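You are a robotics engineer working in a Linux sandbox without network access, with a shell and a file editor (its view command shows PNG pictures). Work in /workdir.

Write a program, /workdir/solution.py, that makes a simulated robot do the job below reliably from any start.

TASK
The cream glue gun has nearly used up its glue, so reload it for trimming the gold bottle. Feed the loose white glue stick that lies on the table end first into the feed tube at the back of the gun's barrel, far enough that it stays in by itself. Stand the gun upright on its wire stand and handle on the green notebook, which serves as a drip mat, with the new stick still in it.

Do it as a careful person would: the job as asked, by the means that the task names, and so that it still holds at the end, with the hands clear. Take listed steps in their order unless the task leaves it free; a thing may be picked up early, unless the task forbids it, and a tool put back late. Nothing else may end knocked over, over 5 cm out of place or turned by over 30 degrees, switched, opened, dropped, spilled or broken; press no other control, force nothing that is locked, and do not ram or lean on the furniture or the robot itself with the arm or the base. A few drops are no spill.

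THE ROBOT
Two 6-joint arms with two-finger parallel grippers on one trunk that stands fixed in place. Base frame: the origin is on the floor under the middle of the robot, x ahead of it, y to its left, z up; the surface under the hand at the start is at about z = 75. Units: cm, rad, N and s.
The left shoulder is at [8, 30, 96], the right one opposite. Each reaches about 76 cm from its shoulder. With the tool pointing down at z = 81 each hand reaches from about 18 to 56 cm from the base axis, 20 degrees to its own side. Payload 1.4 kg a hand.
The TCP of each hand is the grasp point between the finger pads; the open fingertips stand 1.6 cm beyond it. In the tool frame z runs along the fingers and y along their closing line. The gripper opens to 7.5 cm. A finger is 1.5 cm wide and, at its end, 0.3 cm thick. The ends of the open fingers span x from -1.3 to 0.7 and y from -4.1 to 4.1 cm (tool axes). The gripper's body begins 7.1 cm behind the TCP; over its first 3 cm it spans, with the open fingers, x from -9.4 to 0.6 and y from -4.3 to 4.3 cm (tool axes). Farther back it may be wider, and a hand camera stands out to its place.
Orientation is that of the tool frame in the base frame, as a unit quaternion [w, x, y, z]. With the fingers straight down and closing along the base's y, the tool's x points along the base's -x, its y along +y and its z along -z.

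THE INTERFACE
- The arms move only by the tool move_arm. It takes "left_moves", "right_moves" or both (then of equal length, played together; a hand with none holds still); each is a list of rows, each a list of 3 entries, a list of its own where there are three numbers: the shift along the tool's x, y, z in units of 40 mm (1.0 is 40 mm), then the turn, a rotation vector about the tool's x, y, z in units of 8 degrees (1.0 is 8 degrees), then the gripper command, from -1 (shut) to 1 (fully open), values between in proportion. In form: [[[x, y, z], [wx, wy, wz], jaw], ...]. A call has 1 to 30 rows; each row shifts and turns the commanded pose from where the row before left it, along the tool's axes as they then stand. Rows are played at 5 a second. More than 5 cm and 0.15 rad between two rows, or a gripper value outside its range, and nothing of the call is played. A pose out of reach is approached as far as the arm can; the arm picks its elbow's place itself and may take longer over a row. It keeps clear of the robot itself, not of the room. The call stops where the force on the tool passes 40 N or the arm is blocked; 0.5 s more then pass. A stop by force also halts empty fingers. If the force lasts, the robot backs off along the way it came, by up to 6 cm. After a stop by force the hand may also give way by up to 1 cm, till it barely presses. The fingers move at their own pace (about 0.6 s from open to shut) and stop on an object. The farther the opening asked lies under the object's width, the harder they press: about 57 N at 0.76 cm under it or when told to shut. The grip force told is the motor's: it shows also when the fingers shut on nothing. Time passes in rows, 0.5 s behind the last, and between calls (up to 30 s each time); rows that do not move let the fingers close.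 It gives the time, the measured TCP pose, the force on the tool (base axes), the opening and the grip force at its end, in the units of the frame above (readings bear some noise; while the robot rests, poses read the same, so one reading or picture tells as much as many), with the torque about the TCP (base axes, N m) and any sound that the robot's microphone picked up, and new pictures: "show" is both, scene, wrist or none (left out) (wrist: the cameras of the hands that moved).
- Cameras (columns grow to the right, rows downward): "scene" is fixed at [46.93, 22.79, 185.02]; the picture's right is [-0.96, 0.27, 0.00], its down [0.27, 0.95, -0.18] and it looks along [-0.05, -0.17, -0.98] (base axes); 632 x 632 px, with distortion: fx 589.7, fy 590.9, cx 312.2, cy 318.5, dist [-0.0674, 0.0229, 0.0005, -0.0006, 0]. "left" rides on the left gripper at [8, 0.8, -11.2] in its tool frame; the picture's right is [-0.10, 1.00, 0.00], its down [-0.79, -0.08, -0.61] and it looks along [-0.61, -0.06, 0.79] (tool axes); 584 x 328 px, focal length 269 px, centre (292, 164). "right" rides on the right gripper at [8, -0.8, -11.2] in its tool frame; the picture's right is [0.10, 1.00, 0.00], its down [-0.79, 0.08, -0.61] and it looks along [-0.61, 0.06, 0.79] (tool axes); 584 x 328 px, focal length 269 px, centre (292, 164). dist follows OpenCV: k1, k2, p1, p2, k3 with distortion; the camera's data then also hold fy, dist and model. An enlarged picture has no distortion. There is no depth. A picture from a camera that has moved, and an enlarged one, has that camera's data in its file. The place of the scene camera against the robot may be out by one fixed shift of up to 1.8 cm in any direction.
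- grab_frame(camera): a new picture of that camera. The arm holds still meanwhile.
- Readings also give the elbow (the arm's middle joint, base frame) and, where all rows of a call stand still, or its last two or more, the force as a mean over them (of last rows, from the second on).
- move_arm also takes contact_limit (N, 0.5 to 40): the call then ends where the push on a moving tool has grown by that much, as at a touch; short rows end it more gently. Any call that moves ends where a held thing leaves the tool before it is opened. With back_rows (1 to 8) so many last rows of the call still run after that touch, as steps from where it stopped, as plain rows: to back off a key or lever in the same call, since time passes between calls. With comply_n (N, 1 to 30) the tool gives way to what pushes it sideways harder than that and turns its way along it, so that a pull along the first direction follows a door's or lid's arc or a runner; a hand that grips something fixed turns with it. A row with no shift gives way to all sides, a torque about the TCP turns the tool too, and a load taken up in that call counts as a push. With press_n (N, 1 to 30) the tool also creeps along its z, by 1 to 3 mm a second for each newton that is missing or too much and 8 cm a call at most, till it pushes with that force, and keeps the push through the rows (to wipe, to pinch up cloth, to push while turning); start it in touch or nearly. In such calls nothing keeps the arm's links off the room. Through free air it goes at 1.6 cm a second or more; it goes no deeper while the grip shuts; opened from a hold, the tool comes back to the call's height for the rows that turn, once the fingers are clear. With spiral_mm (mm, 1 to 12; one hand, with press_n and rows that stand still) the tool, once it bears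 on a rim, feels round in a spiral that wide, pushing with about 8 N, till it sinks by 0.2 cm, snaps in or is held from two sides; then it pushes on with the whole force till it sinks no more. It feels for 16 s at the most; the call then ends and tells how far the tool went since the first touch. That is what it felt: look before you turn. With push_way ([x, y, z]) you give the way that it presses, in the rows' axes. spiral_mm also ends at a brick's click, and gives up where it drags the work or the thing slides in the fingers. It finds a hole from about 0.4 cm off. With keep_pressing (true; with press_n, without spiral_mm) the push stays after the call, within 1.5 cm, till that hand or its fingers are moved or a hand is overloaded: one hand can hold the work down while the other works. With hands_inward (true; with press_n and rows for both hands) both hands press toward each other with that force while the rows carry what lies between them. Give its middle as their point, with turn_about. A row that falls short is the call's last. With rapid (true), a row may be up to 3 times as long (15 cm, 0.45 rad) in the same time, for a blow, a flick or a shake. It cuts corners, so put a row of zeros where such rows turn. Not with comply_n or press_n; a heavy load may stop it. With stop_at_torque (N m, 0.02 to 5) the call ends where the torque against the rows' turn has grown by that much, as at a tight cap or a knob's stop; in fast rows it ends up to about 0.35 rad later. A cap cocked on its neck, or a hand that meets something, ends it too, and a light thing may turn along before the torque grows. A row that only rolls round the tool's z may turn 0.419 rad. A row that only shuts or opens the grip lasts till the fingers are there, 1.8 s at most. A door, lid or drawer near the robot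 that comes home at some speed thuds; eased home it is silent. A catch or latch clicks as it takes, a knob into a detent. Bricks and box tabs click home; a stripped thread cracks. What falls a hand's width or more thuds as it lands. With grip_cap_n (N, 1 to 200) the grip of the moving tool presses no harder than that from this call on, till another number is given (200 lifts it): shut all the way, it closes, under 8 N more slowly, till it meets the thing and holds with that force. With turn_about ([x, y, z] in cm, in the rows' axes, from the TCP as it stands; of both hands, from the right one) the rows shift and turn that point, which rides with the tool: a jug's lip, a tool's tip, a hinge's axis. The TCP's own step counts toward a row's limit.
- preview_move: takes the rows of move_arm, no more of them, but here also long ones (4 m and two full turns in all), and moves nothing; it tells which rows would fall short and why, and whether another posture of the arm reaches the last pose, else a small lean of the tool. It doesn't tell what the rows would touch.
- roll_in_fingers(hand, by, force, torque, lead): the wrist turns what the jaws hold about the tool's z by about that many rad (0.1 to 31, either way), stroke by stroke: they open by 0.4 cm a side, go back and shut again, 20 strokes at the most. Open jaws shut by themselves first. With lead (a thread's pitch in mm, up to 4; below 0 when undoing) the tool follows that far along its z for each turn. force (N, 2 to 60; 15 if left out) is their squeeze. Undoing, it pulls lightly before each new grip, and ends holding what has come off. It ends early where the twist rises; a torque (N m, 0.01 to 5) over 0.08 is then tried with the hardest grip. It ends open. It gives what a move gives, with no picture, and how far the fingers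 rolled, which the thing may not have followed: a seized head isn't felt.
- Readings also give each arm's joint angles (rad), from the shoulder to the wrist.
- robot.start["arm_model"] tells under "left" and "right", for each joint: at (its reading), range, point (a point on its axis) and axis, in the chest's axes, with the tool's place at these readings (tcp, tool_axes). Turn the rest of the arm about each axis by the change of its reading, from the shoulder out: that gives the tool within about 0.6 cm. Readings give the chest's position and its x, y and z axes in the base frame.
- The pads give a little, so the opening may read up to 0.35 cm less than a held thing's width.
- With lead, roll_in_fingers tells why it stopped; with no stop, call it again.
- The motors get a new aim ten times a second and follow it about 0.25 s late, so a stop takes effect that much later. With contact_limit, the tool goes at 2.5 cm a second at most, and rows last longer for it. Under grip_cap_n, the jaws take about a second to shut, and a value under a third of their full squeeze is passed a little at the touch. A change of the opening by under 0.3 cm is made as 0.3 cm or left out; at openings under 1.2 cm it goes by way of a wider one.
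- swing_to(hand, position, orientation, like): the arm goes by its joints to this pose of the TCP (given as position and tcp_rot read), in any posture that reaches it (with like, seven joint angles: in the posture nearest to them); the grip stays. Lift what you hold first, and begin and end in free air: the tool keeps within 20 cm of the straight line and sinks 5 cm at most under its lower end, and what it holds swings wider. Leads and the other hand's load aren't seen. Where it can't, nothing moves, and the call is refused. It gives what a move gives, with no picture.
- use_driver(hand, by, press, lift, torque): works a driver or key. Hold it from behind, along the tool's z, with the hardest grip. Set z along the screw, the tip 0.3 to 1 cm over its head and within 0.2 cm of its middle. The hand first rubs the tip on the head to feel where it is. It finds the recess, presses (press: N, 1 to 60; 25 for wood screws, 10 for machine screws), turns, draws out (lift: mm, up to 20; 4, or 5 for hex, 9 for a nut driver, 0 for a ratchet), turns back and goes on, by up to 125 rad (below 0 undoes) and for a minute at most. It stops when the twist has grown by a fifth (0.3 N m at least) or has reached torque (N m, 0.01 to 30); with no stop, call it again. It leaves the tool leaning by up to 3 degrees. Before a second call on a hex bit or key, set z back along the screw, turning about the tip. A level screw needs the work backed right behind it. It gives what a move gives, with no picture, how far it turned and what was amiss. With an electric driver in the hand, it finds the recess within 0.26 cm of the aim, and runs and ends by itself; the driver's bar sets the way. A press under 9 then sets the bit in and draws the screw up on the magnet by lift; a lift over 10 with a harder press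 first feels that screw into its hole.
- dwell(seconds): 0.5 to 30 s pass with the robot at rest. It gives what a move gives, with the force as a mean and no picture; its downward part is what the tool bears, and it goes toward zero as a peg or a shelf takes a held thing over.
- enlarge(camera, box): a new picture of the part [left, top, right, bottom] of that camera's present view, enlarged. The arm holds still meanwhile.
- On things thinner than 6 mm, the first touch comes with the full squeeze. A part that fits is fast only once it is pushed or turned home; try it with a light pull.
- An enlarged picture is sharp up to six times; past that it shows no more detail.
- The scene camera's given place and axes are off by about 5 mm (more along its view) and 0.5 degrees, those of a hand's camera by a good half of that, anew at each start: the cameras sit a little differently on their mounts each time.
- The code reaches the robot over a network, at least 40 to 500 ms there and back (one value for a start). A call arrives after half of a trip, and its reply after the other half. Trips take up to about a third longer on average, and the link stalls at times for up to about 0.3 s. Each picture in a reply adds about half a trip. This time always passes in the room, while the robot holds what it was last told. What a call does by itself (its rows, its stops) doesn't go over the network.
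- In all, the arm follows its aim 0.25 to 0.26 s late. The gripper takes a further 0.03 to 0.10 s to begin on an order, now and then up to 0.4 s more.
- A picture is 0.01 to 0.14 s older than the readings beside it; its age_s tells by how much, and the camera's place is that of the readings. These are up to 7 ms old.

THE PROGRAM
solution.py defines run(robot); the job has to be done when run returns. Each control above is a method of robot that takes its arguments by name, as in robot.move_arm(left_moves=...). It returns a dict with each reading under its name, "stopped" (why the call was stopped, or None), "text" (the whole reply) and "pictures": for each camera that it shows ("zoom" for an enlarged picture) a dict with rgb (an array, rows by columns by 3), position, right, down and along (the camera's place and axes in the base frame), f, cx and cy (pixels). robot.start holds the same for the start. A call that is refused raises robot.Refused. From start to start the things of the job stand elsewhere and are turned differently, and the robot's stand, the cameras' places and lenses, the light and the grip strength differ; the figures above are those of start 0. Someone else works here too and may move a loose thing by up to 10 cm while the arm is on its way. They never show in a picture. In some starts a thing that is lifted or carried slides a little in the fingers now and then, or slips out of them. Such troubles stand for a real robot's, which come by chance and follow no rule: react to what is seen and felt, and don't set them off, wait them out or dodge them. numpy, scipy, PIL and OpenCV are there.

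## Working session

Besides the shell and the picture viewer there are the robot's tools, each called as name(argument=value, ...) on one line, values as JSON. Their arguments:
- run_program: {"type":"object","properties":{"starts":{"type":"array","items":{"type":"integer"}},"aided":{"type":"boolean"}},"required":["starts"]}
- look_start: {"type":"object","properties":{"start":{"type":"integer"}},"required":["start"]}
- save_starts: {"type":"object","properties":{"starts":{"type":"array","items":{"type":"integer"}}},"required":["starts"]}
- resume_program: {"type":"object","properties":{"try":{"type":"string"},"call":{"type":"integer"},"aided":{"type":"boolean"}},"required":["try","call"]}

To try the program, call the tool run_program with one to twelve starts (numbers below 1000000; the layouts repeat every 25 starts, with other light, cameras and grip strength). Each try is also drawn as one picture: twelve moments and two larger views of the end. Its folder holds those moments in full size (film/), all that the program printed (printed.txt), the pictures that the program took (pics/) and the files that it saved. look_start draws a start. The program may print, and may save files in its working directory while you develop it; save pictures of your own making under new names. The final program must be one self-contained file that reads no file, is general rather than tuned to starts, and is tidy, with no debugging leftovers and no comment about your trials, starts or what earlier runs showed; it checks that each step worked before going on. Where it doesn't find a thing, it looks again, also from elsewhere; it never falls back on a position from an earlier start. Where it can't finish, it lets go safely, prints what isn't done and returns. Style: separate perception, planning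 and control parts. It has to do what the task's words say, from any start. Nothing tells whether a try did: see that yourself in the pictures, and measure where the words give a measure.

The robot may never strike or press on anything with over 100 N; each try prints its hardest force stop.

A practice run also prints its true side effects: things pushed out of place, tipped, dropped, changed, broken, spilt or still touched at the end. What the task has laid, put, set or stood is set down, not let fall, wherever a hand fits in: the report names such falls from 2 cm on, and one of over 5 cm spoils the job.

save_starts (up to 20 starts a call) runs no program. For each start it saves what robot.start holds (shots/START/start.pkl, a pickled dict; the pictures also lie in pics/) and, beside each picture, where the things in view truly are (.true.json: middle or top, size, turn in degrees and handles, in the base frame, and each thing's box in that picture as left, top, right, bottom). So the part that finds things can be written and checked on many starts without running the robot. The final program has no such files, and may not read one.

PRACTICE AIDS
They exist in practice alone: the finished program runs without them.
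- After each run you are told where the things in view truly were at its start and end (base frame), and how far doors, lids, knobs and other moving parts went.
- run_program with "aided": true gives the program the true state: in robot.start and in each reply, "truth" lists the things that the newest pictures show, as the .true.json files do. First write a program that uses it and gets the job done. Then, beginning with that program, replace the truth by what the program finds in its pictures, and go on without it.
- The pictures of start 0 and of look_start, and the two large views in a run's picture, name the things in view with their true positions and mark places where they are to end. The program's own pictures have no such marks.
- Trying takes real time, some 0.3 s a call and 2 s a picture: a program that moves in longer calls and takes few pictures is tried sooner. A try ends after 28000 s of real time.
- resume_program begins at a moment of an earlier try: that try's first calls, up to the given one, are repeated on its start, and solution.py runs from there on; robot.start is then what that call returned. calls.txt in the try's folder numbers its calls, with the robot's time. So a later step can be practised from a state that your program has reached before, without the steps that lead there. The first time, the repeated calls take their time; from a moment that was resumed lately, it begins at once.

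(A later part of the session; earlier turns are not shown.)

```bash
cd /workdir; cp -r src bak/src_049; cat src/a_geometry.py src/b_shapes.py src/e_arm.py
```

```text
"""Reload the glue gun and stand it on the notebook.

The left hand holds the standing gun, while the right one picks up the loose stick and feeds it
in under the eyes of two cameras. The left hand then lifts the gun and stands it on the notebook.
Units are cm, rad and N. Parts: geometry, shapes, perception, planning, control, the job.
"""
from contextlib import suppress
from copy import copy
from dataclasses import dataclass
from itertools import product

import cv2
import numpy as np
from scipy import ndimage
from scipy.spatial import ConvexHull
from scipy.spatial.transform import Rotation

TABLE_Z = 75.0
DEG = np.pi / 180
EX, EY, EZ = np.eye(3)


class Trouble(Exception):
    """A step of the job did not work."""


# ======================================================================================
# Geometry
# ======================================================================================

def unit(v):
    v = np.asarray(v, float)
    return v / np.linalg.norm(v, axis=-1, keepdims=True)


def turn(vector):
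    """The rotation matrix of a rotation vector."""
    return cv2.Rodrigues(np.asarray(vector, float))[0]


def turn_vector(matrix):
    return Rotation.from_matrix(matrix).as_rotvec()


def turn_between(a, b):
    """The smallest rotation vector that takes direction a to direction b."""
    axis = np.cross(a, b)
    size = np.linalg.norm(axis)
    return axis / size * np.arctan2(size, a @ b) if size > 1e-9 else np.zeros(3)


def axes_from(z, x):
    """Right-handed axes with this z, and with x as near to the given one as can be."""
    z = unit(z)
    x = unit(x - z * (z @ x))
    return np.column_stack([x, np.cross(z, x), z])


def wrapped(angle, period=2 * np.pi):
    return (angle + period / 2) % period - period / 2


class Pose:
    """A place p and axes R (as columns)."""

    def __init__(self, p, R=np.eye(3)):
        self.p = np.array(p, float)
        self.R = np.array(R, float)

    @classmethod
    def level(cls, x, y, z, yaw):
        return cls([x, y, z], turn(EZ * yaw))

    def __call__(self, points):
        return np.asarray(points, float) @ self.R.T + self.p

    def __matmul__(self, other):
        return Pose(self(other.p), self.R @ other.R)

    def inverse(self):
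        return Pose(-self.R.T @ self.p, self.R.T)

    def shifted(self, shift):
        return Pose(self.p + shift, self.R)

    def turned(self, vector, about=None):
        about = self.p if about is None else about
        rotation = turn(vector)
        return Pose(about + rotation @ (self.p - about), rotation @ self.R)

    def toward(self, other, share):
        return Pose(self.p + share * (other.p - self.p),
                    turn(share * turn_vector(other.R @ self.R.T)) @ self.R)

    def distance(self, other):
        return np.linalg.norm(self.p - other.p)

    def angle(self, other):
        return np.linalg.norm(turn_vector(other.R @ self.R.T))

    @property
    def yaw(self):
        """How far the y axis is turned about the vertical."""
        return np.arctan2(-self.R[0, 1], self.R[1, 1])

    @property
    def tilt(self):
        return np.arccos(np.clip(self.R[2, 2], -1, 1))


# ======================================================================================
# Shapes of the things of the job
# ======================================================================================

class Part:
    """A convex piece of a thing, all of one colour. One without a colour only hides others."""

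    def __init__(self, colour, points):
        hull = ConvexHull(np.vstack(points))
        self.colour = colour
        self.points = hull.points[hull.vertices]
        self.faces = np.unique(hull.equations.round(4), axis=0)

    def hides(self, eye, points, grown=0.0):
        """For each point, whether this part lies on the way from the eye to it."""
        normals, offsets = self.faces[:, :3], self.faces[:, 3] - grown
        height = normals @ eye + offsets
        slope = (points - eye) @ normals.T
        crossing = -height / np.where(np.abs(slope) < 1e-9, 1e-9, slope)
        enters = np.where(slope < -1e-9, crossing, 0.0).max(axis=1)
        leaves = np.where(slope >= -1e-9, crossing, 1.0).min(axis=1)
        return enters < np.minimum(leaves, 1.0)

    def clearance(self, points):
        """A lower bound on the distance of the nearest of these points."""
        return (points @ self.faces[:, :3].T + self.faces[:, 3]).max(axis=1).min()


def ring(centre, axis, radius, count=32):
    angles = np.arange(count) * 2 * np.pi / count
    return centre + radius * (np.outer(np.cos(angles), EX)
                              + np.outer(np.sin(angles), np.cross(EX, unit(axis))))


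def rib(top_y, top_z, low_y, low_z, half_width, squareness):
    """A rounded cross-section of the gun's housing between two points of its profile."""
    angles = np.arange(24) * np.pi / 12
    across, up = (np.sign(v) * np.abs(v) ** squareness for v in (np.cos(angles), np.sin(angles)))
    top, low = np.array([0, top_y, top_z]), np.array([0, low_y, low_z])
    return (top + low) / 2 + np.outer(across, EX * half_width) + np.outer(up, (top - low) / 2)


# The gun's own axes, as it stands: y toward the nozzle, z up, the origin under the tube's mouth.
TUBE = Pose([0.0, 0.0, 11.96], turn(-31 * DEG * EX))      # at the mouth, with y down the bore
MOUTH, BORE = TUBE.p, TUBE.R[:, 1]
BORE_DEPTH = 4.0
NOZZLE = MOUTH + 16.6 * BORE
GUN_HOLD = np.array([0.0, 4.6, 9.0])      # on the barrel, clear of trigger, switch and stand
GUN_ENDS = np.array([[0.0, -9.6, 0.8], MOUTH, NOZZLE])
FEET = np.array([[-2.7, 8.75, 0], [2.7, 8.75, 0], [-1.0, -5.6, 0], [1.0, -5.6, 0]])
COLLAR = Part("black", [ring(MOUTH, BORE, 1.01), ring(MOUTH + 0.48 * BORE, turn(0.17 * EX) @ BORE, 1.05)])
BARREL = Part("cream", [rib(*section, 0.51) for section in (
    (0.85, 12.5, 0.05, 10.85, 1.07), (2.05, 13.06, 0.45, 9.65, 1.67), (4.8, 11.25, 2.8, 7.95, 1.8),
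    (8.0, 9.9, 5.7, 6.2, 1.62), (11.25, 7.9, 8.75, 3.95, 1.5), (12.5, 6.2, 10.4, 2.85, 1.42),
    (12.9, 5.35, 11.8, 3.55, 1.08))])
HANDLE = Part("cream", [rib(*section, 0.42) for section in (
    (-7.95, 2.5, -5.65, 0.15, 1.14), (-7.8, 2.97, -5.15, 0.17, 1.48), (-4.27, 6.6, -2.0, 3.3, 1.53),
    (1.35, 10.9, 3.25, 7.8, 1.5))])
NOZZLE_SLEEVE = Part("black", [ring(MOUTH + 14.65 * BORE, BORE, 0.9), ring(MOUTH + 16.1 * BORE, BORE, 0.45)])
CORD_SLEEVE = Part("black", [ring([0, -7.5, 1.15], [0, 1, 0.2], 0.5), ring([0, -9.6, 0.75], [0, 1, 0.2], 0.36)])
TRIGGER = Part("black", [(x, y, z) for x in (-0.6, 0.6)
                         for y, z in ((-1.2, 3.9), (0, 2.8), (1.5, 2.2), (2.7, 2.15), (3.2, 6.6), (1.5, 6.2))])
STAND_BAR = Part("black", [(x, y, z) for x in (-2.5, 2.5) for y in (8.65, 8.85) for z in (0.02, 0.22)])
GUN = [COLLAR, BARREL, HANDLE, NOZZLE_SLEEVE, CORD_SLEEVE, TRIGGER, STAND_BAR]

# How the gun can rest on level ground, with its middle over the origin.
STANDING = Pose([0, -2.4, 0])
FALLEN = [Pose([6 * side, -2.4, 2.2], turn(0.02 * EX) @ turn(-93 * DEG * side * EY)) for side in (1, -1)]


def stands(gun):
    return gun.tilt < 45 * DEG


def underside(gun):
    """The height of the gun's lowest point."""
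    return min(gun(part.points)[:, 2].min() for part in GUN)


def at_rest(gun, ground):
    """The gun as it would settle on ground of this height."""
    posture = max([STANDING, *FALLEN], key=lambda pose: pose.R[2] @ gun.R[2])
    return Pose.level(*(gun @ posture.inverse()).p[:2], ground, gun.yaw) @ posture


# The stick's own axes: y along it, toward the end that goes in first.
STICK_HALF, STICK_RADIUS = 5.0, 0.55
STICK_TIP = EY * STICK_HALF
STICK = [Part("white", [ring(end * STICK_TIP, EY, STICK_RADIUS) for end in (-1, 1)])]

# The held stick in three stretches. The first is hidden neither by the hand nor by the tube's mouth.
HELD_STICK = [Part("white", [ring(y * EY, EY, STICK_RADIUS) for y in stretch])
              for stretch in ((2.6, 4.5), (4.5, STICK_HALF), (-STICK_HALF, 2.6))]

# The gun as it shows whether or not a stick stands out of its tube.
ANY_GUN = GUN + [Part(None, [ring(MOUTH - out * BORE, BORE, STICK_RADIUS) for out in (0, 6.5)])]

# The notebook's own axes: y along it, the origin in the middle of its cover.
BOOK_HALF = np.array([7.3, 10.5])
BOOK_HEIGHT = 1.3
BOOK = [Part("green", np.array(list(product((-1, 1), (-1, 1), (-1, 0)))) * [*BOOK_HALF, BOOK_HEIGHT])]


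def gripper_points(opening):
    """Points on the fingers and the body of a gripper, in the tool's axes."""
    half = opening / 2
    edges = [np.linspace([tip, side * (half + 0.4), 1.6], [root, side * (half + 2.2), -7.0], 7)
             for side in (-1, 1) for tip, root in ((0.7, 0.0), (-1.3, -7.5))]
    body = [(x, y, z) for x in np.linspace(-9.4, 0.6, 6) for y in np.linspace(-4.5, 4.5, 5) for z in (-7.1, -10, -13)]
    return np.vstack([*edges, body])


CAMERA_POINTS = np.array([(x, y, z) for x in (3, 6, 10) for y in (-2.5, 0, 2.5) for z in (-13, -10)])
WRIST_POINTS = np.array([(x, y, -21) for x in (-10, 0) for y in (-3.5, 3.5)])


@dataclass
class GunGrip:
    """A way to hold the gun, in the gun's axes."""

    tool: Pose
    width: float            # of what the fingers shut on
    opening: float          # of the fingers as they come and go
    way_in: np.ndarray      # points to where the hand comes from
    way_out: np.ndarray     # takes the open fingers off the gun
    most_swing: float       # how far askew the hand may come; the gun turns by that as it is gripped

    @property
    def hand(self):
        return Part(None, [self.tool(gripper_points(self.width)), self.tool(WRIST_POINTS)])


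# From over the nozzle of the standing gun, with a finger on either side of the barrel.
TOP_GRIP = GunGrip(Pose(GUN_HOLD, axes_from([0, -np.sin(65 * DEG), -np.cos(65 * DEG)], EY)), 3.45, 7.5,
                   np.array([0, 1, 0.25]), np.array([0, 2.7, 9.3]), 30 * DEG)

# The bare stretches of barrel and handle, with y toward their free ends, and how thick they are.
BARE_BARREL = TUBE @ Pose([0, 9.6, 0.2]), 4.8
BARE_HANDLE = Pose([0, -4.5, 3.5], turn(-135 * DEG * EX)), 3.9


def side_grip(gun, stretch, lean, roll):
    """Across a stretch of the fallen gun from above, leaning toward its free end and rolled round it."""
    (middle, width), side = stretch, np.sign(gun.R[2, 0])
    tool = middle @ Pose(0.6 * side * EX, turn(-side * roll * EY) @ turn(side * lean * EZ) @ axes_from(-side * EX, EY))
    return GunGrip(tool, width, width + 2, -tool.R[:, 2], -7 * tool.R[:, 2], 8 * DEG)


# ======================================================================================
# Planning: what an arm can reach
# ======================================================================================

class ArmModel:
    """Kinematics of one arm: base yaw, three pitch joints, wrist yaw and roll."""

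    LEAST_BEND = 0.25
    HAND_BULK = np.array([[5.0, 0, -10], [-8, 0, -8], [-2, 0, -2]])     # camera, gripper's body, fingers

    def __init__(self, model, chest):
        used = np.linalg.norm(model["axis"], axis=1) > 0.5
        self.rest = np.array(model["at"])[used]
        self.limits = np.array(model["range"])[used]
        self.points = chest(np.array(model["point"])[used])
        self.axes = unit(np.array(model["axis"])[used]) @ chest.R.T
        self.tool = chest @ Pose(model["tcp"], Rotation.from_matrix(np.array(model["tool_axes"]).T).as_matrix())
        wrist = self.points[5] + self.axes[5] * ((self.points[4] - self.points[5]) @ self.axes[5])
        self.wrist_in_tool = self.tool.inverse()(wrist)
        ahead = np.cross(self.axes[1], EZ)
        self.rest_bearing = np.arctan2(ahead[1], ahead[0])
        flat = np.array([[(p - self.points[0]) @ ahead, p[2]] for p in (*self.points[1:4], wrist)])
        links = np.diff(flat, axis=0)
        self.shoulder = flat[0]
        self.lengths = np.linalg.norm(links, axis=1)
        self.rest_slopes = np.arctan2(links[:, 0], links[:, 1])
        self.rest_slopes[1:] %= 2 * np.pi
        straight = self.rest[2] - (self.rest_slopes[1] - self.rest_slopes[0])
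        self.limits[2, 0] = straight + self.LEAST_BEND

    def forward(self, joints):
        """The tool's pose, and a point and the direction of each joint's axis."""
        motion, points, axes = Pose([0, 0, 0]), [], []
        for point, axis, change in zip(self.points, self.axes, joints - self.rest):
            points.append(motion(point))
            axes.append(motion.R @ axis)
            motion = motion @ Pose([0, 0, 0]).turned(axis * change, point)
        return motion @ self.tool, np.array(points), np.array(axes)

    def inverse(self, pose):
        """The joint angles for this pose; for one too far off, those of the stretched arm."""
        wrist, pointing = pose(self.wrist_in_tool), pose.R[:, 2]
        out = (wrist - self.points[0]) * [1, 1, 0]
        last_slope = np.pi - np.arctan2(pointing @ unit(out), -pointing[2])
        span = (np.array([np.linalg.norm(out), wrist[2]]) - self.shoulder
                - self.lengths[2] * np.array([np.sin(last_slope), np.cos(last_slope)]))
        upper, lower = self.lengths[:2]
        bend = np.arccos(np.clip((span @ span - upper ** 2 - lower ** 2) / (2 * upper * lower), -1, 1))
        slope = np.arctan2(*span) - np.arctan2(lower * np.sin(bend), upper + lower * np.cos(bend))
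        joints = self.rest.copy()
        joints[0] += (np.arctan2(out[1], out[0]) - self.rest_bearing) * self.axes[0, 2]
        joints[1:4] += np.diff(np.array([slope, slope + bend, last_slope]) - self.rest_slopes, prepend=0)
        for joint, column in ((4, 2), (5, 0)):
            reached, _, axes = self.forward(joints)
            axis, have, want = axes[joint], reached.R[:, column], pose.R[:, column]
            joints[joint] += np.arctan2(np.cross(have, want) @ axis, have @ want - (have @ axis) * (want @ axis))
        return joints

    def margin(self, *poses):
        """The least room that any joint has left at these poses (below 0: out of reach).

        Each cm between the hand and the shoulder, or the shelf that the arms stand on, counts as 0.1 rad.
        """
        joints = np.array([self.inverse(pose) for pose in poses])
        bulk = np.vstack([pose(self.HAND_BULK) for pose in poses]) - self.points[1]
        off_body = min(np.linalg.norm(bulk, axis=1).min() - 10, np.maximum(bulk[:, 0] - 13, bulk[:, 2] + 6).min())
        return min((joints - self.limits[:, 0]).min(), (self.limits[:, 1] - joints).min(), 0.1 * off_body)

    def limited(self, joints):
        return np.clip(joints, self.limits[:, 0], self.limits[:, 1])

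    def in_reach(self, pose):
        """This pose, drawn toward the shoulder or pushed away from it as far as the joints need."""
        inward = unit((self.points[0] - pose(self.wrist_in_tool)) * [1, 1, 0])
        options = [pose.shifted(inward * shift) for shift in sorted(np.arange(-10, 25, 0.5), key=abs)]
        return next((option for option in options if self.margin(option) > 0.1), pose)

    def jacobian(self, joints, point):
        """How a point that rides with the tool, and the tool's axes, move with each joint."""
        _, points, axes = self.forward(joints)
        return np.vstack([np.cross(axes, point - points).T, axes.T])

    def route(self, start, goal):
        """Poses from start to goal: the straight way if that is in reach, else the way by the joints."""
        shares = np.linspace(0, 1, 13)[1:]
        straight = [start.toward(goal, share) for share in shares]
        steps = np.diff([self.inverse(pose) for pose in [start] + straight], axis=0)
        if self.margin(*straight) > min(0.02, self.margin(start, goal) - 0.01) and np.abs(steps).max() < 0.6:
            return [goal]
        first, last = self.inverse(start), self.inverse(goal)
        return [self.forward(first + share * (last - first))[0] for share in shares[:-1]] + [goal]
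```

```bash
cd /workdir; cat src/f_plan.py src/g_control.py
```

```text
# ======================================================================================
# Planning: grasps and places
# ======================================================================================

def best(options, what):
    """The choice with the highest score among (score, choice) pairs."""
    if not options:
        raise Trouble(f"{what} is out of reach")
    return max(options, key=lambda option: option[0])[1]


def lookout(arm, place):
    """Poses high over the table: 0 is well out of the scene camera's way, the others look at the table."""
    x, y = arm.points[0, :2]
    ahead, outward = ((26, 14), (32, -2), (38, -18), (42, 2))[place]
    tool = Pose([x + ahead, y + np.sign(y) * outward, TABLE_Z + 29.5], axes_from(-EZ, -EX))
    return arm.in_reach(tool.turned(-EY * (0.8 if place else 0.3)))


def high_over(arm, tool):
    """A pose over this one at the table from which the hand passes over the standing gun."""
    return arm.in_reach(tool.shifted(16 * EZ))


def held_stick(lean):
    """The stick in the tool's axes, with the fingers leaning toward its tip."""
    along = np.array([np.cos(lean), 0, np.sin(lean)])
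    return Pose([0, 0, 1.1], np.column_stack([EY, along, np.cross(EY, along)]))


@dataclass
class StickGrasp:
    heading: float      # of the end that will go in
    roll: float
    held: Pose

    def tool(self, stick):
        yaw = self.heading + wrapped(stick.yaw - self.heading, np.pi)
        return Pose(stick.p, turn(EZ * yaw) @ turn(EY * self.roll)) @ self.held.inverse()


def plan_stick_grasp(arm, stick, gun, obstacles, opening):
    """A grasp across the stick's middle that leaves one end free and in the hand camera's view.

    The hand needs more room on the upper part of its way down, where that camera does not guide it yet.
    """
    hand = np.vstack([gripper_points(opening), CAMERA_POINTS])

    def clearance(poses):
        swept = gun.inverse()(np.vstack([pose(hand) for pose in poses]))
        return min(part.clearance(swept) for part in obstacles)

    options = []
    for end, roll, lean in product((0, np.pi), range(-36, 37, 6), (28, 20, 12)):
        grasp = StickGrasp(stick.yaw + end, roll * DEG, held_stick(lean * DEG))
        tool = grasp.tool(stick)
        reach = arm.margin(tool.shifted(-EZ), tool.shifted(5 * EZ))
        if reach < 0.03:
            continue
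        high = high_over(arm, tool)
        room = min(clearance([high.toward(tool.shifted(5 * EZ), share) for share in np.linspace(0, 1, 6)]) - 1.0,
                   clearance([tool.shifted(2.5 * EZ), tool]) - 0.1)
        if room > 0:
            options.append((6 * min(reach, 0.3) + 1.5 * min(room, 2.5) - 0.04 * abs(roll) + 0.06 * lean
                            - 0.03 * tool(arm.wrist_in_tool)[0], grasp))
    return best(options, "the glue stick")


def feed_pose(tube, held, roll, tip):
    """The tool with the stick along the bore and its tip at this place (tube axes)."""
    return tube @ Pose(np.asarray(tip) - STICK_TIP, turn(EY * roll)) @ held.inverse()


def feed_rolls(arm, tube, held):
    """Rolls of the feeding hand round the bore at which its camera looks on from the side, with the joints' room."""
    for roll in np.array([-75, -65, -55, 55, 65, 75]) * DEG:
        reach = arm.margin(*(feed_pose(tube, held, roll, EY * depth) for depth in (-3, 7)))
        if reach > 0.1:
            yield reach, roll


def plan_feed_roll(arm, tube, held):
    options = []
    for reach, roll in feed_rolls(arm, tube, held):
        toward_robot = (tube.R @ turn(EY * roll))[0, 2] < 0
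        options.append((min(reach, 0.4) + toward_robot - 0.2 * abs(abs(roll) - 65 * DEG), roll))
    return best(options, "the feed tube")


def plan_gun_swing(arm, gun, grip):
    """How far askew the hand has to come to reach the gun."""
    options = []
    for swing in np.linspace(-grip.most_swing, grip.most_swing, 31):
        reach = arm.margin((gun @ grip.tool).turned(EZ * swing))
        if reach > 0.08:
            options.append((min(reach, 0.3) - 0.8 * abs(swing), swing))
    return best(options, "the glue gun")


def ease(arm, gun, grip):
    """The room that the joints have for taking or leaving the gun there; more than 0.3 rad is no better."""
    tool = gun @ grip.tool
    return min(arm.margin(tool, tool.shifted(4 * EZ), tool.shifted(0.8 * gun.R @ grip.way_out)), 0.3)


def places_at(spots, posture):
    return [Pose.level(*spot, yaw) @ posture for spot in spots for yaw in np.arange(0, 360, 10) * DEG]


def turn_cost(gun, place):
    """Each turn of the gun drags its cord about."""
    return 0.06 * abs(wrapped(place.yaw - gun.yaw))


def plan_righting(arm, other_arm, gun, spots):
    """The next move for a fallen gun: the arm, its grip, and the place where the gun is put.

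    `arm` stands it up if it can. Otherwise either arm first lays it where that can be done.
    """
    righting = side_grip(gun, BARE_BARREL, -10 * DEG, 15 * DEG)
    if ease(arm, gun, righting) > 0.15:
        takes, then, posture = [(arm, righting)], TOP_GRIP, STANDING
    else:
        grips = [side_grip(gun, stretch, lean * DEG, roll * DEG)
                 for stretch, lean, roll in product((BARE_BARREL, BARE_HANDLE), (10, 25, 40), (0, -15, 15))]
        takes, then, posture = product((arm, other_arm), grips), righting, FALLEN[int(gun.R[2, 0] < 0)]
    places = [(max(ease(arm, place, then), 0), place) for place in places_at(spots, posture)]
    goal = best([(going_on - turn_cost(gun, place), place) for going_on, place in places], "the table")
    options = []
    for taker, grip in takes:
        taking = ease(taker, gun, grip)
        for going_on, place in places if taking > 0.1 else []:
            room = min(taking, ease(taker, place, grip))
            if room > 0.1:
                turns = turn_cost(gun, place) + 3 * turn_cost(place, goal) * (going_on < 0.15)
                options.append((room + going_on - turns, (taker, grip, place)))
    return best(options, "the fallen glue gun")


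def ease_of_feeding(arm, gun):
    """The room that the joints have for feeding a stick, however it is held, into the gun where it stands."""
    return min(max((reach for reach, _ in feed_rolls(arm, gun @ TUBE, held_stick(lean * DEG))), default=0.0)
               for lean in (12, 28))


def plan_feed_place(holding_arm, feeding_arm, gun, spots):
    """Where to stand the gun so that it can be held and fed. A step ahead would lay its cord over its old place."""
    options = []
    for place in places_at(spots, STANDING):
        room = min(ease(holding_arm, place, TOP_GRIP), ease_of_feeding(feeding_arm, place))
        if room > 0.15:
            options.append((room - turn_cost(gun, place) - 0.02 * abs(gun.inverse()(place.p)[1] + 4), place))
    return best(options, "the feed tube")


def lies_behind(gun, stick):
    """Whether the stick lies by the gun's butt, or by the stretch of cord that swings with it."""
    return np.linalg.norm(stick.p - gun(-13 * EY)) < 9


def plan_giving_way(arm, gun, stick):
    """The gun with its butt and cord swung away from the stick, if that helps and the arm can do it."""
    if not lies_behind(gun, stick):
        return None
    front_end = max((gun.inverse() @ stick)([STICK_TIP, -STICK_TIP]), key=lambda end: end[1])
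    places = [gun.turned(-np.sign(front_end[0]) * swing * DEG * EZ, gun(GUN_HOLD)) for swing in (14, 21, 28)]
    return next((place for place in places if ease(arm, place, TOP_GRIP) > 0.1), None)


def room_on_book(book, points):
    """How far inside the notebook's edge the outermost of these points lies."""
    return (BOOK_HALF - np.abs(book.inverse()(np.atleast_2d(points))[:, :2])).min()


def plan_stand(arm, book, heading):
    """Where the gun is to stand: feet well on the notebook, nozzle over it, the hand on the robot's side."""
    options = []
    for yaw, middle in product(np.arange(0, 360, 4) * DEG, (1.6, 2.4, 3.2, 3.9)):
        gun = book @ Pose.level(0, 0, 0, yaw) @ Pose(-EY * middle)
        feet, nozzle = room_on_book(book, gun(FEET)), room_on_book(book, gun(NOZZLE))
        if feet < 1.0 or gun.R[0, 1] > -0.3:
            continue
        tool = gun @ TOP_GRIP.tool
        reach = arm.margin(tool.shifted(-2 * EZ), tool.shifted(9 * EZ).turned(-0.2 * gun.R[:, 0]))
        if reach > 0.03:
            options.append((min(feet, 2.2) + 0.7 * min(nozzle, 1.3) + 6 * min(reach, 0.3)
                            - 0.2 * abs(wrapped(gun.yaw - heading)), gun))
    return best(options, "the notebook")


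# ======================================================================================
# Control: hands and cameras
# ======================================================================================

class Hand:
    """One arm, moved to poses in the base frame."""

    FULL_GAP = 7.5
    STIFFNESS = np.array([8000.0, 8000, 8000, 1000, 1000, 1000])       # of the joints, N cm a rad
    FRICTION_PLAY = np.array([3.0, 12.0, 7.0, 7.0, 7.0, 4.5]) / 1000   # lead that a joint needs to move

    def __init__(self, robot, side):
        self.robot, self.side = robot, side
        self.reading = robot.start
        chest = Pose(robot.start["chest position"], np.array(robot.start["chest axes"]).T)
        self.model = ArmModel(robot.start["arm_model"][side], chest)
        self.aim = self.pose
        self.last_way = np.zeros(6)     # which way each joint was last told to turn
        self.opening = self.gap if robot.start[side + "_grip_force"] < 5 else 0.0

    @property
    def pose(self):
        w, x, y, z = self.reading[self.side + "_tcp_rot"]
        return Pose(self.reading[self.side + "_position"], Rotation.from_quat([x, y, z, w]).as_matrix())

    @property
    def gap(self):
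        return self.reading[self.side + "_finger_gap"]

    @property
    def holding(self):
        return self.opening == 0 and self.gap > 0.5

    def rows(self, aims):
        """The rows of move_arm that lead from the present aim through these."""
        jaw = float(np.clip(2 * self.opening / self.FULL_GAP - 1, -1, 1))
        changes = [a.inverse() @ b for a, b in zip([self.aim] + aims, aims)]
        return [[(c.p / 4).tolist(), (turn_vector(c.R) / (8 * DEG)).tolist(), jaw] for c in changes]

    def note(self, reading, aim):
        """Take in the reply to a move toward `aim`; after a stop the arm aims at where it is."""
        self.reading = reading
        change = self.model.inverse(aim) - self.model.inverse(self.aim)
        self.last_way = np.where(np.abs(change) > 0.002, np.sign(change), self.last_way)
        played = not reading["stopped"] and "out of reach" not in reading["text"]
        self.aim = aim if played else self.pose
        return played

    def follow(self, poses, step=2.5, rest=0, helper=None):
        """Command the tool through these poses, `step` cm a row. Tells whether all rows were played.

        `helper` is the other hand with a pose that it is to go to meanwhile.
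        """
        aims = []
        for pose in poses:
            start = aims[-1] if aims else self.aim
            count = max(1, int(np.ceil(max(start.distance(pose) / step, start.angle(pose) / min(0.13, 0.05 * step)))))
            aims += [start.toward(pose, (i + 1) / count) for i in range(count)]
        ways = {self: aims}
        if helper is not None:
            other, goal = helper
            ways[other] = [other.aim.toward(goal, (i + 1) / len(aims)) for i in range(len(aims))]
        for first in range(0, len(aims) + rest, 30):
            legs = {hand: (way + way[-1:] * rest)[first:first + 30] for hand, way in ways.items()}
            reading = self.robot.move_arm(**{hand.side + "_moves": hand.rows(leg) for hand, leg in legs.items()})
            if not all([hand.note(reading, leg[-1]) for hand, leg in legs.items()]):
                return False
        return True

    def move(self, goal, step=2.5, rest=0):
        return self.follow(self.model.route(self.aim, goal), step, rest)

    def rise(self, height, step=2.5):
        return height <= 0 or self.move(self.model.in_reach(self.aim.shifted(EZ * height)), step)

    def park(self, place=0):
        """Go up, clear of what stands on the table, and then to a lookout."""
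        self.rise(TABLE_Z + 21 - self.pose.p[2])
        self.move(lookout(self.model, place))

    def set_opening(self, opening):
        self.opening = opening
        return self.follow([self.aim], rest=2)

    def nudge(self, goal):
        """One step toward a near pose, with the lead that the joints' friction takes."""
        joints = self.model.inverse(self.pose)
        change, lead = self.model.inverse(goal) - joints, self.model.inverse(self.aim) - joints
        way = np.sign(change) * (np.abs(change) > 0.002)
        lead += change + 0.8 * self.FRICTION_PLAY * way * (way != self.last_way)
        return self.follow([self.model.forward(self.model.limited(joints + lead))[0]], 1.0)

    def settle(self, goal, tolerance=0.2, tries=4, most_lag=4.5):
        """Work off what friction and load leave between the tool and its goal."""
        for _ in range(tries):
            if goal.distance(self.pose) < tolerance and goal.angle(self.pose) < 1.5 * DEG:
                return
            if self.aim.distance(self.pose) > most_lag:
                self.follow([self.pose])
                raise Trouble(f"something holds the {self.side} hand back")
            self.nudge(goal)

    def pressing(self, aim, force, point=(0, 0, 0)):
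        """`aim` with the joints led on by as much as it takes to put this force on `point` (tool axes)."""
        joints = self.model.inverse(aim)
        lead = self.model.jacobian(joints, aim(point))[:3].T @ force / self.STIFFNESS
        return self.model.forward(self.model.limited(joints + lead))[0]

    def press(self, aim, force, point=(0, 0, 0), helper=None):
        return self.follow([self.pressing(aim, force, point)], 0.35, rest=1, helper=helper)

    def trimmed(self, shift, point, way):
        """The aim with `point` shifted; across `way` only by the joints that slide in a stroke along it."""
        joints = self.model.inverse(self.aim)
        slopes = self.model.jacobian(joints, self.aim(point))
        rates = np.abs(np.linalg.lstsq(slopes, [*way, 0, 0, 0], rcond=None)[0])
        ease = np.minimum(1.5 * rates / self.FRICTION_PLAY, 1) ** 2 / np.linalg.norm(slopes[:3], axis=0).clip(15)
        eased, ahead = slopes[:3] * ease, way * (shift @ way)
        change = ease * np.linalg.solve(eased.T @ eased + 0.01 * np.eye(6), eased.T @ (shift - ahead))
        return self.model.forward(joints + change)[0].shifted(ahead)

    def stroke(self, aim, way, run_up=1.5):
        """Draw back and come to `aim` along `way` with the joints sliding.

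        Friction then leaves the tool about the same distance off its aim each time.
        """
        joints = self.model.inverse(aim.shifted(-run_up * way))
        slack = np.clip(2 * (joints - self.model.inverse(aim)), -2 * self.FRICTION_PLAY, 2 * self.FRICTION_PLAY)
        drawn = self.model.forward(joints + slack)[0]
        return self.follow([drawn, drawn] + [aim.shifted(-back * way) for back in np.linspace(run_up, 0, 7)], 1.5)


class Cameras:
    """Takes pictures, whole or enlarged round given points."""

    def __init__(self, robot, hands):
        self.robot = robot
        self.hands = {hand.side: hand for hand in hands}
        self.lenses = {name: self.whole(name) for name in ("scene", *self.hands)}
        self.mounts = {side: hand.pose.inverse() @ self.lenses[side].pose for side, hand in self.hands.items()}

    def whole(self, name):
        return Picture(self.robot.grab_frame(camera=name)["pictures"][name])

    def viewpoints(self):
        """Names of cameras to look with, one after the other; the free hands move in between."""
        yield "scene"
        free = [hand for hand in self.hands.values() if not hand.holding]
        for place in (0, 1):
            for hand in free:
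                hand.park(place)
            yield "scene"
        for hand in free:
            for place in (1, 2, 3):
                hand.park(place)
                yield hand.side
            hand.park()

    def close_up(self, name, points, border):
        """An enlarged picture that shows these points with `border` cm round them."""
        lens = self.lenses[name]
        if name in self.hands:
            lens.pose = self.hands[name].pose @ self.mounts[name]
        points = np.atleast_2d(points)
        pixels, room = lens.project(points), border * lens.scale(points)[:, None]
        low = np.clip((pixels - room).min(axis=0), 0, lens.size)
        high = np.clip((pixels + room).max(axis=0), 0, lens.size)
        size = lens.size * np.clip(((high - low) / lens.size).max(), 1 / 6, 1)
        corner = np.clip((low + high - size) / 2, 0, lens.size - size)
        box = [int(round(v)) for v in (*corner, *(corner + size))]
        return Picture(self.robot.enlarge(camera=name, box=box)["pictures"]["zoom"])
```

```bash
cd /workdir; sed -n 1,290p src/h_job.py
```

```text
# ======================================================================================
# Control: the work of each hand
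# ======================================================================================

def need(result, problem):
    if result is None:
        raise Trouble(problem)
    return result


class StickHand:
    """The hand that feeds the stick."""

    OPENING = 3.0
    FEED_DEPTH = BORE_DEPTH - 0.12
    MOST_PUSH = 28.0
    FLEX = 0.04     # cm a newton by which the arm's links bend, unseen by its readings

    def __init__(self, hand, eyes):
        self.hand, self.eyes = hand, eyes
        self.grasp = None
        self.found_at = None    # where the stick was at first
        self.laying = None      # the tool's pose for laying the held stick there
        self.view = None        # the hand's picture of the stick as it was picked up
        self.gauge = None       # set while the hand is at the tube
        self.roll = 0.0         # of the hand round the bore

    @property
    def has_stick(self):
        return self.hand.holding and self.hand.gap < 1.25

    def check_hold(self):
        if not self.has_stick:
            raise Trouble("the glue stick is not in the fingers")

    def find(self):
        """Look for the lying stick, with the hand out of the way."""
        self.hand.park()
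        return self.eyes.find_stick()

    def choose_grasp(self, stick, gun, obstacles):
        if lies_behind(gun, stick) and self.eyes.cord_lies_by(stick):
            raise Trouble("the gun's cord lies against the glue stick")
        self.grasp = plan_stick_grasp(self.hand.model, stick, gun, obstacles, self.OPENING)
        self.found_at = self.found_at or stick

    def pick(self, gun, obstacles):
        """Take the stick off the table, clear of these parts (in the gun's axes).

        A narrow gap shows that only the fingers' ends have it; it is then laid down and taken anew.
        A wide one shows that they have caught something else; they then open on the spot.
        """
        hand = self.hand
        for least_gap in (0.88, 0.88, 0.88, 0.6):
            stick = self.find()
            self.choose_grasp(stick, gun, obstacles)
            if self._straddle(stick):
                hand.set_opening(0)
                place = [*self.found_at.p[:2], min(hand.pose.p[2], TABLE_Z + 2)]
                self.laying = Pose(place, hand.pose.R) if self.has_stick else None
                if self.has_stick and hand.rise(5) and self.has_stick and hand.gap > least_gap:
                    self.view = self.eyes.view_of_held_stick(hand, self.grasp.held)
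                    return
            say('pick failed',hand.gap)
            self.retire()
        raise Trouble("the glue stick could not be picked up")

    def _straddle(self, stick):
        """Bring the open fingers down round the stick's middle; tells whether it still lies there."""
        hand, grasp = self.hand, self.grasp
        hand.opening = self.OPENING
        hand.move(high_over(hand.model, grasp.tool(stick)))
        for height in (5.0, 2.5):
            above = grasp.tool(stick).shifted(EZ * height)
            hand.move(above)
            hand.settle(above, tolerance=0.3)
            stick = self.eyes.stick_at(stick, hand.side)
            if stick is None or hand.model.margin(grasp.tool(stick).shifted(2.5 * EZ)) < 0:
                return False
        tool = grasp.tool(stick)
        hand.settle(tool.shifted(1.5 * EZ))
        hand.follow([hand.aim.shifted(EZ * (tool.p[2] - 1.3 - hand.aim.p[2]))], 0.8, rest=1)
        stick = self.eyes.stick_at(stick, hand.side)
        if stick is None:
            return False
        aside, along, _ = stick.inverse()(hand.pose(grasp.held.p))
        say('down',aside,along,_)
        return abs(aside) < 0.9 and abs(along) < 0.9

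    def _with_tip_at(self, depth, away=0.0):
        """The tool with the stick along the bore, its tip this deep and so far off toward the hand's side."""
        return feed_pose(self.gauge.tube, self.gauge.held, self.roll, turn(EY * self.roll) @ [0, depth, away])

    def _come_beside_mouth(self, gun, held):
        """Bring the hand, with the stick or without, to where its camera has the tube in view."""
        hand, with_stick = self.hand, self.hand.opening == 0
        gauge = FeedGauge(self.eyes.cameras, hand, gun, held, self.view)
        self.roll = plan_feed_roll(hand.model, gauge.tube, held)
        self.gauge = gauge
        waiting = self._with_tip_at(-3, 8)
        hand.rise(waiting.p[2] - hand.aim.p[2] - 3)
        hand.move(waiting)
        for depth, away in ((-1.8, 4.5), (-2.8, 4.0), (-1.0, 5.5), (-2.0, 3.5)):
            if with_stick:
                self.check_hold()
            hand.move(self._with_tip_at(depth, away))
            hand.settle(self._with_tip_at(depth, away), tolerance=0.4)
            if self.has_stick == with_stick and gauge.measure(with_stick):
                return gauge
        raise Trouble("the stick and the feed tube can't be made out together")

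    def _line_up(self, gun):
        """Bring the stick in line with the bore, its tip just short of the mouth."""
        hand, gauge = self.hand, self._come_beside_mouth(gun, self.grasp.held)
        say('tip',gauge.tip,gauge.held(STICK_TIP),gauge.held.R[:,1])
        hand.follow([self._with_tip_at(-2.5, away) for away in (3, 0)], 1.5)
        hand.stroke(self._with_tip_at(-1.2), gauge.way)
        for _ in range(7):
            seen = gauge.measure()
            slant = np.linalg.norm(turn_between(hand.pose.R @ gauge.held.R[:, 1], gauge.way))
            say('tip',gauge.tip,slant/DEG)
            if seen and np.linalg.norm(gauge.tip + 0.7 * EY) < 0.35 and slant < 2 * DEG:
                return
            hand.stroke(self._with_tip_at(-0.7) @ hand.pose.inverse() @ hand.aim, gauge.way)
            self.check_hold()
        raise Trouble("the stick does not line up with the feed tube")

    def enter(self, gun):
        """Dab the tip at the mouth until it is in: the bore leaves only a millimetre of play.

        If it keeps landing on the rim, spots round the middle are tried. Gives the aim at which
        the tip rests in the mouth.
        """
        self._line_up(gun)
        hand, gauge = self.hand, self.gauge
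        gain, misses = np.array([0.6, 1.0, 0.6]), 0
        for _ in range(25):
            point, way = gauge.held(STICK_TIP), gauge.way
            spot = 0.12 * (misses > 1) * turn(2.4 * misses * EY) @ EX
            hand.stroke(hand.trimmed(gauge.tube.R @ (gain * (spot + 0.1 * EY - gauge.tip)), point, way), way)
            self.check_hold()
            gain = np.full(3, 0.45)
            aside, deep, up = gauge.tip - spot
            say('dab',gauge.tip)
            if np.hypot(aside, up) > 0.1 or deep < -0.05:
                continue
            resting = hand.aim
            hand.press(resting, 3.5 * way, point)
            seen = gauge.measure()
            aside, deep, up = gauge.tip
            say('entered?',gauge.tip,tdepth())
            if seen and deep > 0.03 and np.hypot(aside, up) < (0.22 if deep > 0.17 else 0.11):
                return resting
            hand.follow([resting.shifted(-1.5 * way)], 0.8)
            hand.stroke(resting.shifted(-0.8 * way), way)
            gauge.measure()
            gain[1], misses = 1.0, misses + 1
        raise Trouble("the stick does not enter the feed tube")

    def push(self, resting, holder):
        """Push the stick down the bore, no harder than it takes, with the gun held against it."""
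        hand, gauge = self.hand, self.gauge
        point, way = gauge.held(STICK_TIP), gauge.way
        start = hand.pose(point)

        def lean(force):
            aim = resting.shifted(way * ((hand.pose(point) - start) @ way))
            hand.press(aim, force * way, point, holder.bracing(-force * way))

        force = force_when_seen = 4.0
        limit, depth = self.MOST_PUSH, gauge.tip[1]
        for _ in range(40):
            lean(force)
            self.check_hold()
            progress = gauge.tip[1] - self.FLEX * (force - force_when_seen) - depth
            depth += progress
            if depth > 2.6 and progress > 0.1 and gauge.measure(with_stick=False):
                force_when_seen, depth = force, gauge.tip[1]
            say('push',force,progress,depth,'true',tdepth(),gauge.tip)
            if progress > 0.3 and depth > 1.5 and force > 6:
                limit = min(force + 4, self.MOST_PUSH)
            missing = self.FEED_DEPTH - depth
            home = missing < 0.1 + 0.2 * progress or (missing < 0.28 and progress < 0.08)
            if home or force >= limit:
                break
            force += np.clip(5 * (min(0.5 * missing + 0.06, 0.8) - progress), -3, 2)
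        for share in (0.35, 0.0):
            lean(share * force)
        if depth < 1.0:
            raise Trouble("the stick does not go down the feed tube")

    def leave_stick(self):
        """Open the fingers and draw them off the stick sideways."""
        hand = self.hand
        hand.set_opening(self.OPENING)
        clear = hand.aim.shifted(-4 * hand.aim.R[:, 2])
        hand.follow([clear], 1.0)
        hand.move(clear.shifted(-4 * clear.R[:, 2] - 7 * self.gauge.way))
        self.gauge = None

    def regrip(self, gun, depth):
        """Take the stick, which is this deep in the tube, 4.5 cm behind the mouth. Gives the aim there."""
        hand = self.hand
        hand.opening = self.OPENING
        gauge = self._come_beside_mouth(gun, held_stick(28 * DEG).shifted(-0.6 * EZ))
        for away in (3, 0):
            hand.move(self._with_tip_at(0.5, away), 1.5)
            hand.settle(self._with_tip_at(0.5, away))
        gauge.measure(with_stick=False)
        hand.settle(self._with_tip_at(0.5))
        hand.set_opening(0)
        self.check_hold()
        gauge.measure(with_stick=False)
        gauge.held = gauge.held @ Pose(EY * (depth - gauge.tip[1]))
        return hand.aim

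    def retire(self):
        """Leave the stick in the tube or lay it back, if it is still held, and take the hand out of the way."""
        hand = self.hand
        if self.gauge is not None:
            if hand.holding and self.gauge.tip[1] > 0.5:
                self.leave_stick()
            else:
                hand.follow([hand.pose.shifted(-5 * self.gauge.way)], 1.0)
        for height, step in ((16, 2.5), (2, 2.0), (-1, 0.6)):
            if hand.holding and self.laying:
                hand.move(hand.model.in_reach(self.laying.shifted(EZ * height)), step)
        self.gauge = None
        if hand.opening == 0:
            hand.set_opening(self.OPENING)
        hand.park()


class GunHand:
    """A hand that holds and carries the gun."""

    CARRY_HEIGHT = 22.0     # lifts the cord clear of what it lies on

    def __init__(self, hand, eyes):
        self.hand, self.eyes = hand, eyes
        self.grip = None
        self.gun = None         # as the scene camera last saw it
        self.seen_from = None   # the tool's pose at that time
        self.resting = None     # the aim at which the hand just holds the gun on the ground
        self.places = []        # while the gun is lifted: where it can be put down

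    def check_hold(self):
        if not self.hand.holding:
            raise Trouble("the glue gun has slipped out of the fingers")

    def tool_for(self, gun):
        """The tool's pose that puts the held gun there."""
        hold = self.grip.tool.p
        return self.seen_from.turned(turn_vector(gun.R @ self.gun.R.T)).shifted(gun(hold) - self.gun(hold))

    def sight(self, ground=None, least_evidence=20):
        """See how the gun lies in the hand; tells whether it showed. `ground` is the height that it rests at.

        Where the hand hides too much of it, it is taken to have followed the hand.
        """
        now, then = self.hand.pose, self.seen_from
        expected = self.gun.turned(turn_vector(now.R @ then.R.T), self.gun(self.grip.tool.p)).shifted(now.p - then.p)
        if ground is not None:
            expected = expected.shifted(EZ * (ground - underside(expected)))
        seen = self.eyes.held_gun(expected, self.grip, least_evidence)
        self.gun, self.seen_from = seen or expected, now
        return seen is not None

    def take(self, gun, grip):
        """Grip the gun where it rests, without lifting it."""
        hand, hold = self.hand, grip.tool.p
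        felt = ahead = gun      # in the frame of the hand's readings
        swing = plan_gun_swing(hand.model, gun, grip)
        self.gun, self.grip = gun, grip

        def tool(back):
            return (felt @ grip.tool).turned(EZ * swing).shifted(back * gun.R @ grip.way_in)

        hand.opening = grip.opening
        hand.rise(TABLE_Z + 19 - hand.pose.p[2])
        hand.move(hand.model.in_reach(tool(12).shifted(5 * EZ)))
        for back, reach, trust in ((12, 3.0, 1.0), (7, 1.0, 0.6)):
            short_of_it = hand.model.in_reach(tool(back))
            hand.move(short_of_it)
            hand.settle(short_of_it, tolerance=0.4)
            ahead = need(self.eyes.gun_ahead(hand.side, ahead, reach), "the glue gun is not where it was")
            felt = felt.shifted(trust * (ahead(hold) - felt(hold)))
            swing = plan_gun_swing(hand.model, felt, grip)
        hand.move(tool(0), 1.5)
        hand.settle(tool(0))
```

```bash
cd /workdir; sed -n 290,570p src/h_job.py
```

```text
        hand.settle(tool(0))
        self.seen_from = hand.pose
        if not self.sight(underside(gun), least_evidence=8) or np.linalg.norm(self.gun(hold) - gun(hold)) > 1.5:
            raise Trouble("the glue gun is not where it was")
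        hand.set_opening(grip.width + 0.9)
        hand.set_opening(0)
        say('gripped',hand.gap)
        if abs(hand.gap - grip.width) > 0.6:
            raise Trouble("the fingers did not shut squarely on the gun")
        self.gun = gun.turned(EZ * swing, gun(hold))
        self.straighten(underside(gun))

    def straighten(self, ground):
        """Turn the hand until the gun rests squarely on the ground, which has this height."""
        for turns_left in (3, 2, 1, 0):
            seen = self.sight(ground)
            settled = at_rest(self.gun, ground)
            if not seen or not turns_left or self.gun.angle(settled) < 3 * DEG:
                break
            self.hand.nudge(self.tool_for(settled))
        self.resting = self.hand.aim

    def swivel(self, swing):
        """Turn the gun where it stands, round the fingers."""
        self.hand.follow([self.hand.aim.turned(EZ * swing)], 0.8)
        self.straighten(underside(self.gun))

    def bracing(self, force):
        """This hand and its aim for holding against a push; the table takes a part of it."""
        return self.hand, self.hand.pressing(self.resting, 0.6 * force * [1, 1, 0])

    def lift(self):
        """Take the gun off the ground, and make sure that the grip is as good as it was."""
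        gap = self.hand.gap
        self.places = [at_rest(self.gun, underside(self.gun))]
        if not stands(self.gun):    # butt first: the other way, the table would throw the slide switch on its side
            self.hand.follow([self.hand.pose, self.hand.pose.shifted(EZ - 1.2 * self.gun.R[:, 1])], 1.0)
        self.hand.rise(9, 2.0)
        say('lifted',gap,self.hand.gap,gt())
        self.check_hold()
        if self.hand.gap < gap - 0.4:
            raise Trouble("the glue gun has slid in the fingers")

    def carry_to(self, place):
        """Bring the lifted gun over this place, the higher the farther it has to go and turn."""
        hand, tool = self.hand, self.tool_for(place)
        height = min(self.CARRY_HEIGHT, 7 + np.linalg.norm((tool.p - hand.pose.p)[:2]) + 7 * tool.angle(hand.pose))
        top = Pose([*hand.aim.p[:2], tool.p[2] + height], hand.aim.R)
        for pose in (top, tool.shifted(EZ * height), tool.shifted(EZ * 9)):
            hand.move(hand.model.in_reach(pose), 2.0)
            self.check_hold()
        self._hover(place)

    def _hover(self, place):
        """Hold the gun squarely a little over its place, however it hangs in the fingers."""
        goal = place.shifted(3.5 * EZ)
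        for _ in range(4):
            seen = self.sight()
            offset = np.linalg.norm(self.gun(FEET) - goal(FEET), axis=1).max()
            if seen and self.gun.angle(goal) < 3 * DEG and offset < 0.8:
                return
            self.hand.settle(self.tool_for(goal), tolerance=0.3, tries=3, most_lag=9)
            self.check_hold()

    def lower(self, place):
        """Let the gun down until it sinks no more. Pressing it down would drag its stand, which folds."""
        hand, tool = self.hand, self.tool_for(place)
        self.places[1:] = [place]
        stalls = 0
        for _ in range(20):
            height = hand.pose.p[2]
            hand.nudge(Pose([*tool.p[:2], height - 0.7], tool.R))
            self.check_hold()
            stalls = stalls + 1 if height - hand.pose.p[2] < 0.2 else 0
            say('lower',hand.pose.p-tool.p,height-hand.pose.p[2],gt())
            if stalls >= (1 if hand.pose.p[2] < tool.p[2] + 1.5 else 2):
                break
        hand.press(hand.pose, -EZ)
        say('rested',hand.pose.p-tool.p,gt())
        if abs(hand.pose.p[2] - tool.p[2]) > 3.5:
            raise Trouble("the gun did not come to rest at the height of its place")
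        self.sight(underside(place))
        self.resting = hand.aim

    def shift_to(self, place):
        self.lift()
        self.carry_to(place)
        self.lower(place)
        self.places = []

    def let_go(self):
        """Take the strain off the resting gun, open the fingers and draw them off it."""
        hand = self.hand
        self.places = []
        if hand.holding:
            hand.press(hand.pose, -1.5 * EZ)
            hand.set_opening(hand.gap + 0.6)
        elif hand.opening == 0:
            hand.rise(3, 1.2)
        hand.set_opening(self.grip.opening)
        if hand.pose.p[2] < TABLE_Z + 16:
            hand.move(hand.model.in_reach(hand.aim.shifted(self.gun.R @ self.grip.way_out)), 1.2)
        self.grip = None
        hand.park()

    def retire(self):
        """Put the gun on the nearest known place if it is lifted, and take the hand out of the way."""
        if self.grip is None:
            return
        if self.hand.holding and self.places:
            place = min(self.places, key=self.hand.pose.distance)
            with suppress(Trouble):
                self.carry_to(place)
                self.lower(place)
        self.let_go()


# ======================================================================================
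# The job
# ======================================================================================

class Job:
    """Looks how things stand, does what is still missing, and looks again."""

    ROUNDS = 24
    PATIENCE = 8        # how often the same trouble may come up
    FIRM_DEPTH = 3.3

    def __init__(self, robot):
        self.failures = (Trouble, robot.Refused)
        left, right = Hand(robot, "left"), Hand(robot, "right")
        self.eyes = Eyes(Cameras(robot, [left, right]))
        self.holder, self.helper = GunHand(left, self.eyes), GunHand(right, self.eyes)
        self.feeder = StickHand(right, self.eyes)
        self.found_at = None    # where the gun was at first
        self.pushes = 0         # how often the stick was pushed into the tube
        self.placings = 0       # how often the gun was carried to the notebook
        self.depth = None       # of the new stick in the tube, once it is there
        self.stood_at = None    # where the gun was let go on the notebook

    @property
    def is_loaded(self):
        """The stick is well down the tube, or as far as several pushes got it."""
        return bool(self.depth) and (self.depth > self.FIRM_DEPTH or self.pushes >= 3)

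    def run(self):
        troubles = []
        for _ in range(self.ROUNDS):
            try:
                if self.work():
                    print(f"Done: the stick is {self.depth:.1f} cm deep in the gun, which stands on the notebook.")
                    return
            except self.failures as trouble:
                print(f"Trouble: {trouble}.")
                for worker in (self.helper, self.feeder, self.holder):
                    with suppress(*self.failures):
                        worker.retire()
                troubles.append(str(trouble))
                if troubles.count(troubles[-1]) == self.PATIENCE:
                    break
        print("Not done:", "the gun was not seen to stand on the notebook." if self.depth else
              "the stick is not in the gun, and the gun is not on the notebook.")

    def work(self):
        """One round; tells whether it found nothing left to do."""
        eyes = self.eyes
        gun = (self.stood_at and eyes.gun_at(self.stood_at)) or eyes.find_gun()
        self.found_at, self.stood_at = self.found_at or gun, None
        if not stands(gun):
            self.right_gun(gun)
            return False
        depth = eyes.stick_depth(gun) if self.pushes else None
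        self.depth = self.depth if depth and self.is_loaded else depth
        book = eyes.find_book()
        if self.is_loaded:
            if room_on_book(book, gun(GUN_HOLD)) > 0 and gun.p[2] < book.p[2] - 0.5:
                gun = need(eyes.gun_at(gun.shifted(EZ * BOOK_HEIGHT)), "the glue gun is not where it was")
            say('final',room_on_book(book, gun(FEET)),room_on_book(book, gun(NOZZLE)))
            if room_on_book(book, gun(FEET)) > 0.3 and (room_on_book(book, gun(NOZZLE)) > 0 or self.placings >= 2):
                if gun.R[2, 1] < -3.5 * DEG:
                    raise Trouble("the gun's wire stand has folded")
                return True
            self.holder.take(gun, TOP_GRIP)
        else:
            self.load(gun)
        self.stand_gun(book)
        return False

    def right_gun(self, gun):
        """Stand the fallen gun up, or lay it where that can be done."""
        arm, other_arm = self.holder.hand.model, self.helper.hand.model
        taker, grip, place = plan_righting(arm, other_arm, gun, self.eyes.find_free_spots(gun, self.found_at))
        say('righting',taker is arm,grip.tool.p,grip.tool.R[:,2],place.p,place.yaw/DEG,place.tilt/DEG)
        worker = self.holder if taker is arm else self.helper
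        worker.take(gun, grip)
        worker.shift_to(place)
        worker.let_go()

    def other_place(self, gun):
        spots = self.eyes.find_free_spots(gun, self.found_at)
        return plan_feed_place(self.holder.hand.model, self.feeder.hand.model, gun, spots)

    def free_stick(self, gun):
        """The lying stick. If it can't be seen or got at, the gun is moved aside for the next round."""
        stick = None
        try:
            stick = self.feeder.find()
            self.feeder.choose_grasp(stick, gun, GUN)
            return stick
        except Trouble:
            self.move_aside(gun, stick)
            raise

    def move_aside(self, gun, stick):
        """Swivel the gun away from the stick if that will do, or else stand it elsewhere."""
        holder = self.holder
        place = stick and plan_giving_way(holder.hand.model, gun, stick)
        if place:
            holder.take(gun, TOP_GRIP)
            holder.swivel(wrapped(place.yaw - holder.gun.yaw))
            return
        place = self.other_place(gun)
        if place.distance(gun) > 7 and not self.placings:
            holder.take(gun, TOP_GRIP)
            holder.shift_to(place)

    def load(self, gun):
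        """Feed the stick into the standing gun, which the other hand holds against the push."""
        holder, feeder = self.holder, self.feeder
        if self.depth:
            holder.take(gun, TOP_GRIP)
        elif gun.inverse()(self.free_stick(gun).p)[1] > -11:    # the holding hand would be in the way
            feeder.pick(gun, GUN)
            feeder.hand.park()
            holder.take(gun, TOP_GRIP)
        else:
            holder.take(gun, TOP_GRIP)
            feeder.pick(holder.gun, GUN + [TOP_GRIP.hand])
        if ease_of_feeding(feeder.hand.model, holder.gun) < 0.15:
            holder.shift_to(self.other_place(gun))
        while not self.is_loaded:
            resting = feeder.regrip(holder.gun, self.depth) if self.depth else feeder.enter(holder.gun)
            self.pushes += 1
            feeder.push(resting, holder)
            feeder.leave_stick()
            holder.sight(underside(holder.gun))
            self.depth = self.eyes.stick_depth(holder.gun)
            need(self.depth, "the stick did not stay in the feed tube")
        feeder.retire()

    def stand_gun(self, book):
        """Carry the held gun to the notebook, and let go once it stands well on it."""
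        holder, eyes = self.holder, self.eyes
        book = eyes.follow_book(book)
        stand = plan_stand(holder.hand.model, book, holder.gun.yaw)
        holder.lift()
        self.placings += 1
        for least_room in (0.8, 0.8, 0.5, 0.4):
            say('stand',stand.p,stand.yaw/DEG,room_on_book(book,stand(FEET)),room_on_book(book,stand(NOZZLE)))
            holder.carry_to(stand)
            book = eyes.follow_book(book)
            if self.fits(stand, book, least_room):
                holder.lower(stand)
                book = eyes.follow_book(book)
                if self.fits(holder.gun, book, least_room):
                    holder.let_go()
                    self.stood_at = Pose.level(*holder.gun.p[:2], book.p[2], holder.gun.yaw)
                    return
            stand = plan_stand(holder.hand.model, book, holder.gun.yaw)
        raise Trouble("the gun does not come to stand squarely on the notebook")

    @staticmethod
    def fits(gun, book, least_room):
        return (gun.tilt < 7 * DEG and room_on_book(book, gun(FEET)) > least_room
                and room_on_book(book, gun(NOZZLE)) > 8 * (least_room - 0.8))


def run(robot):
    Job(robot).run()
```

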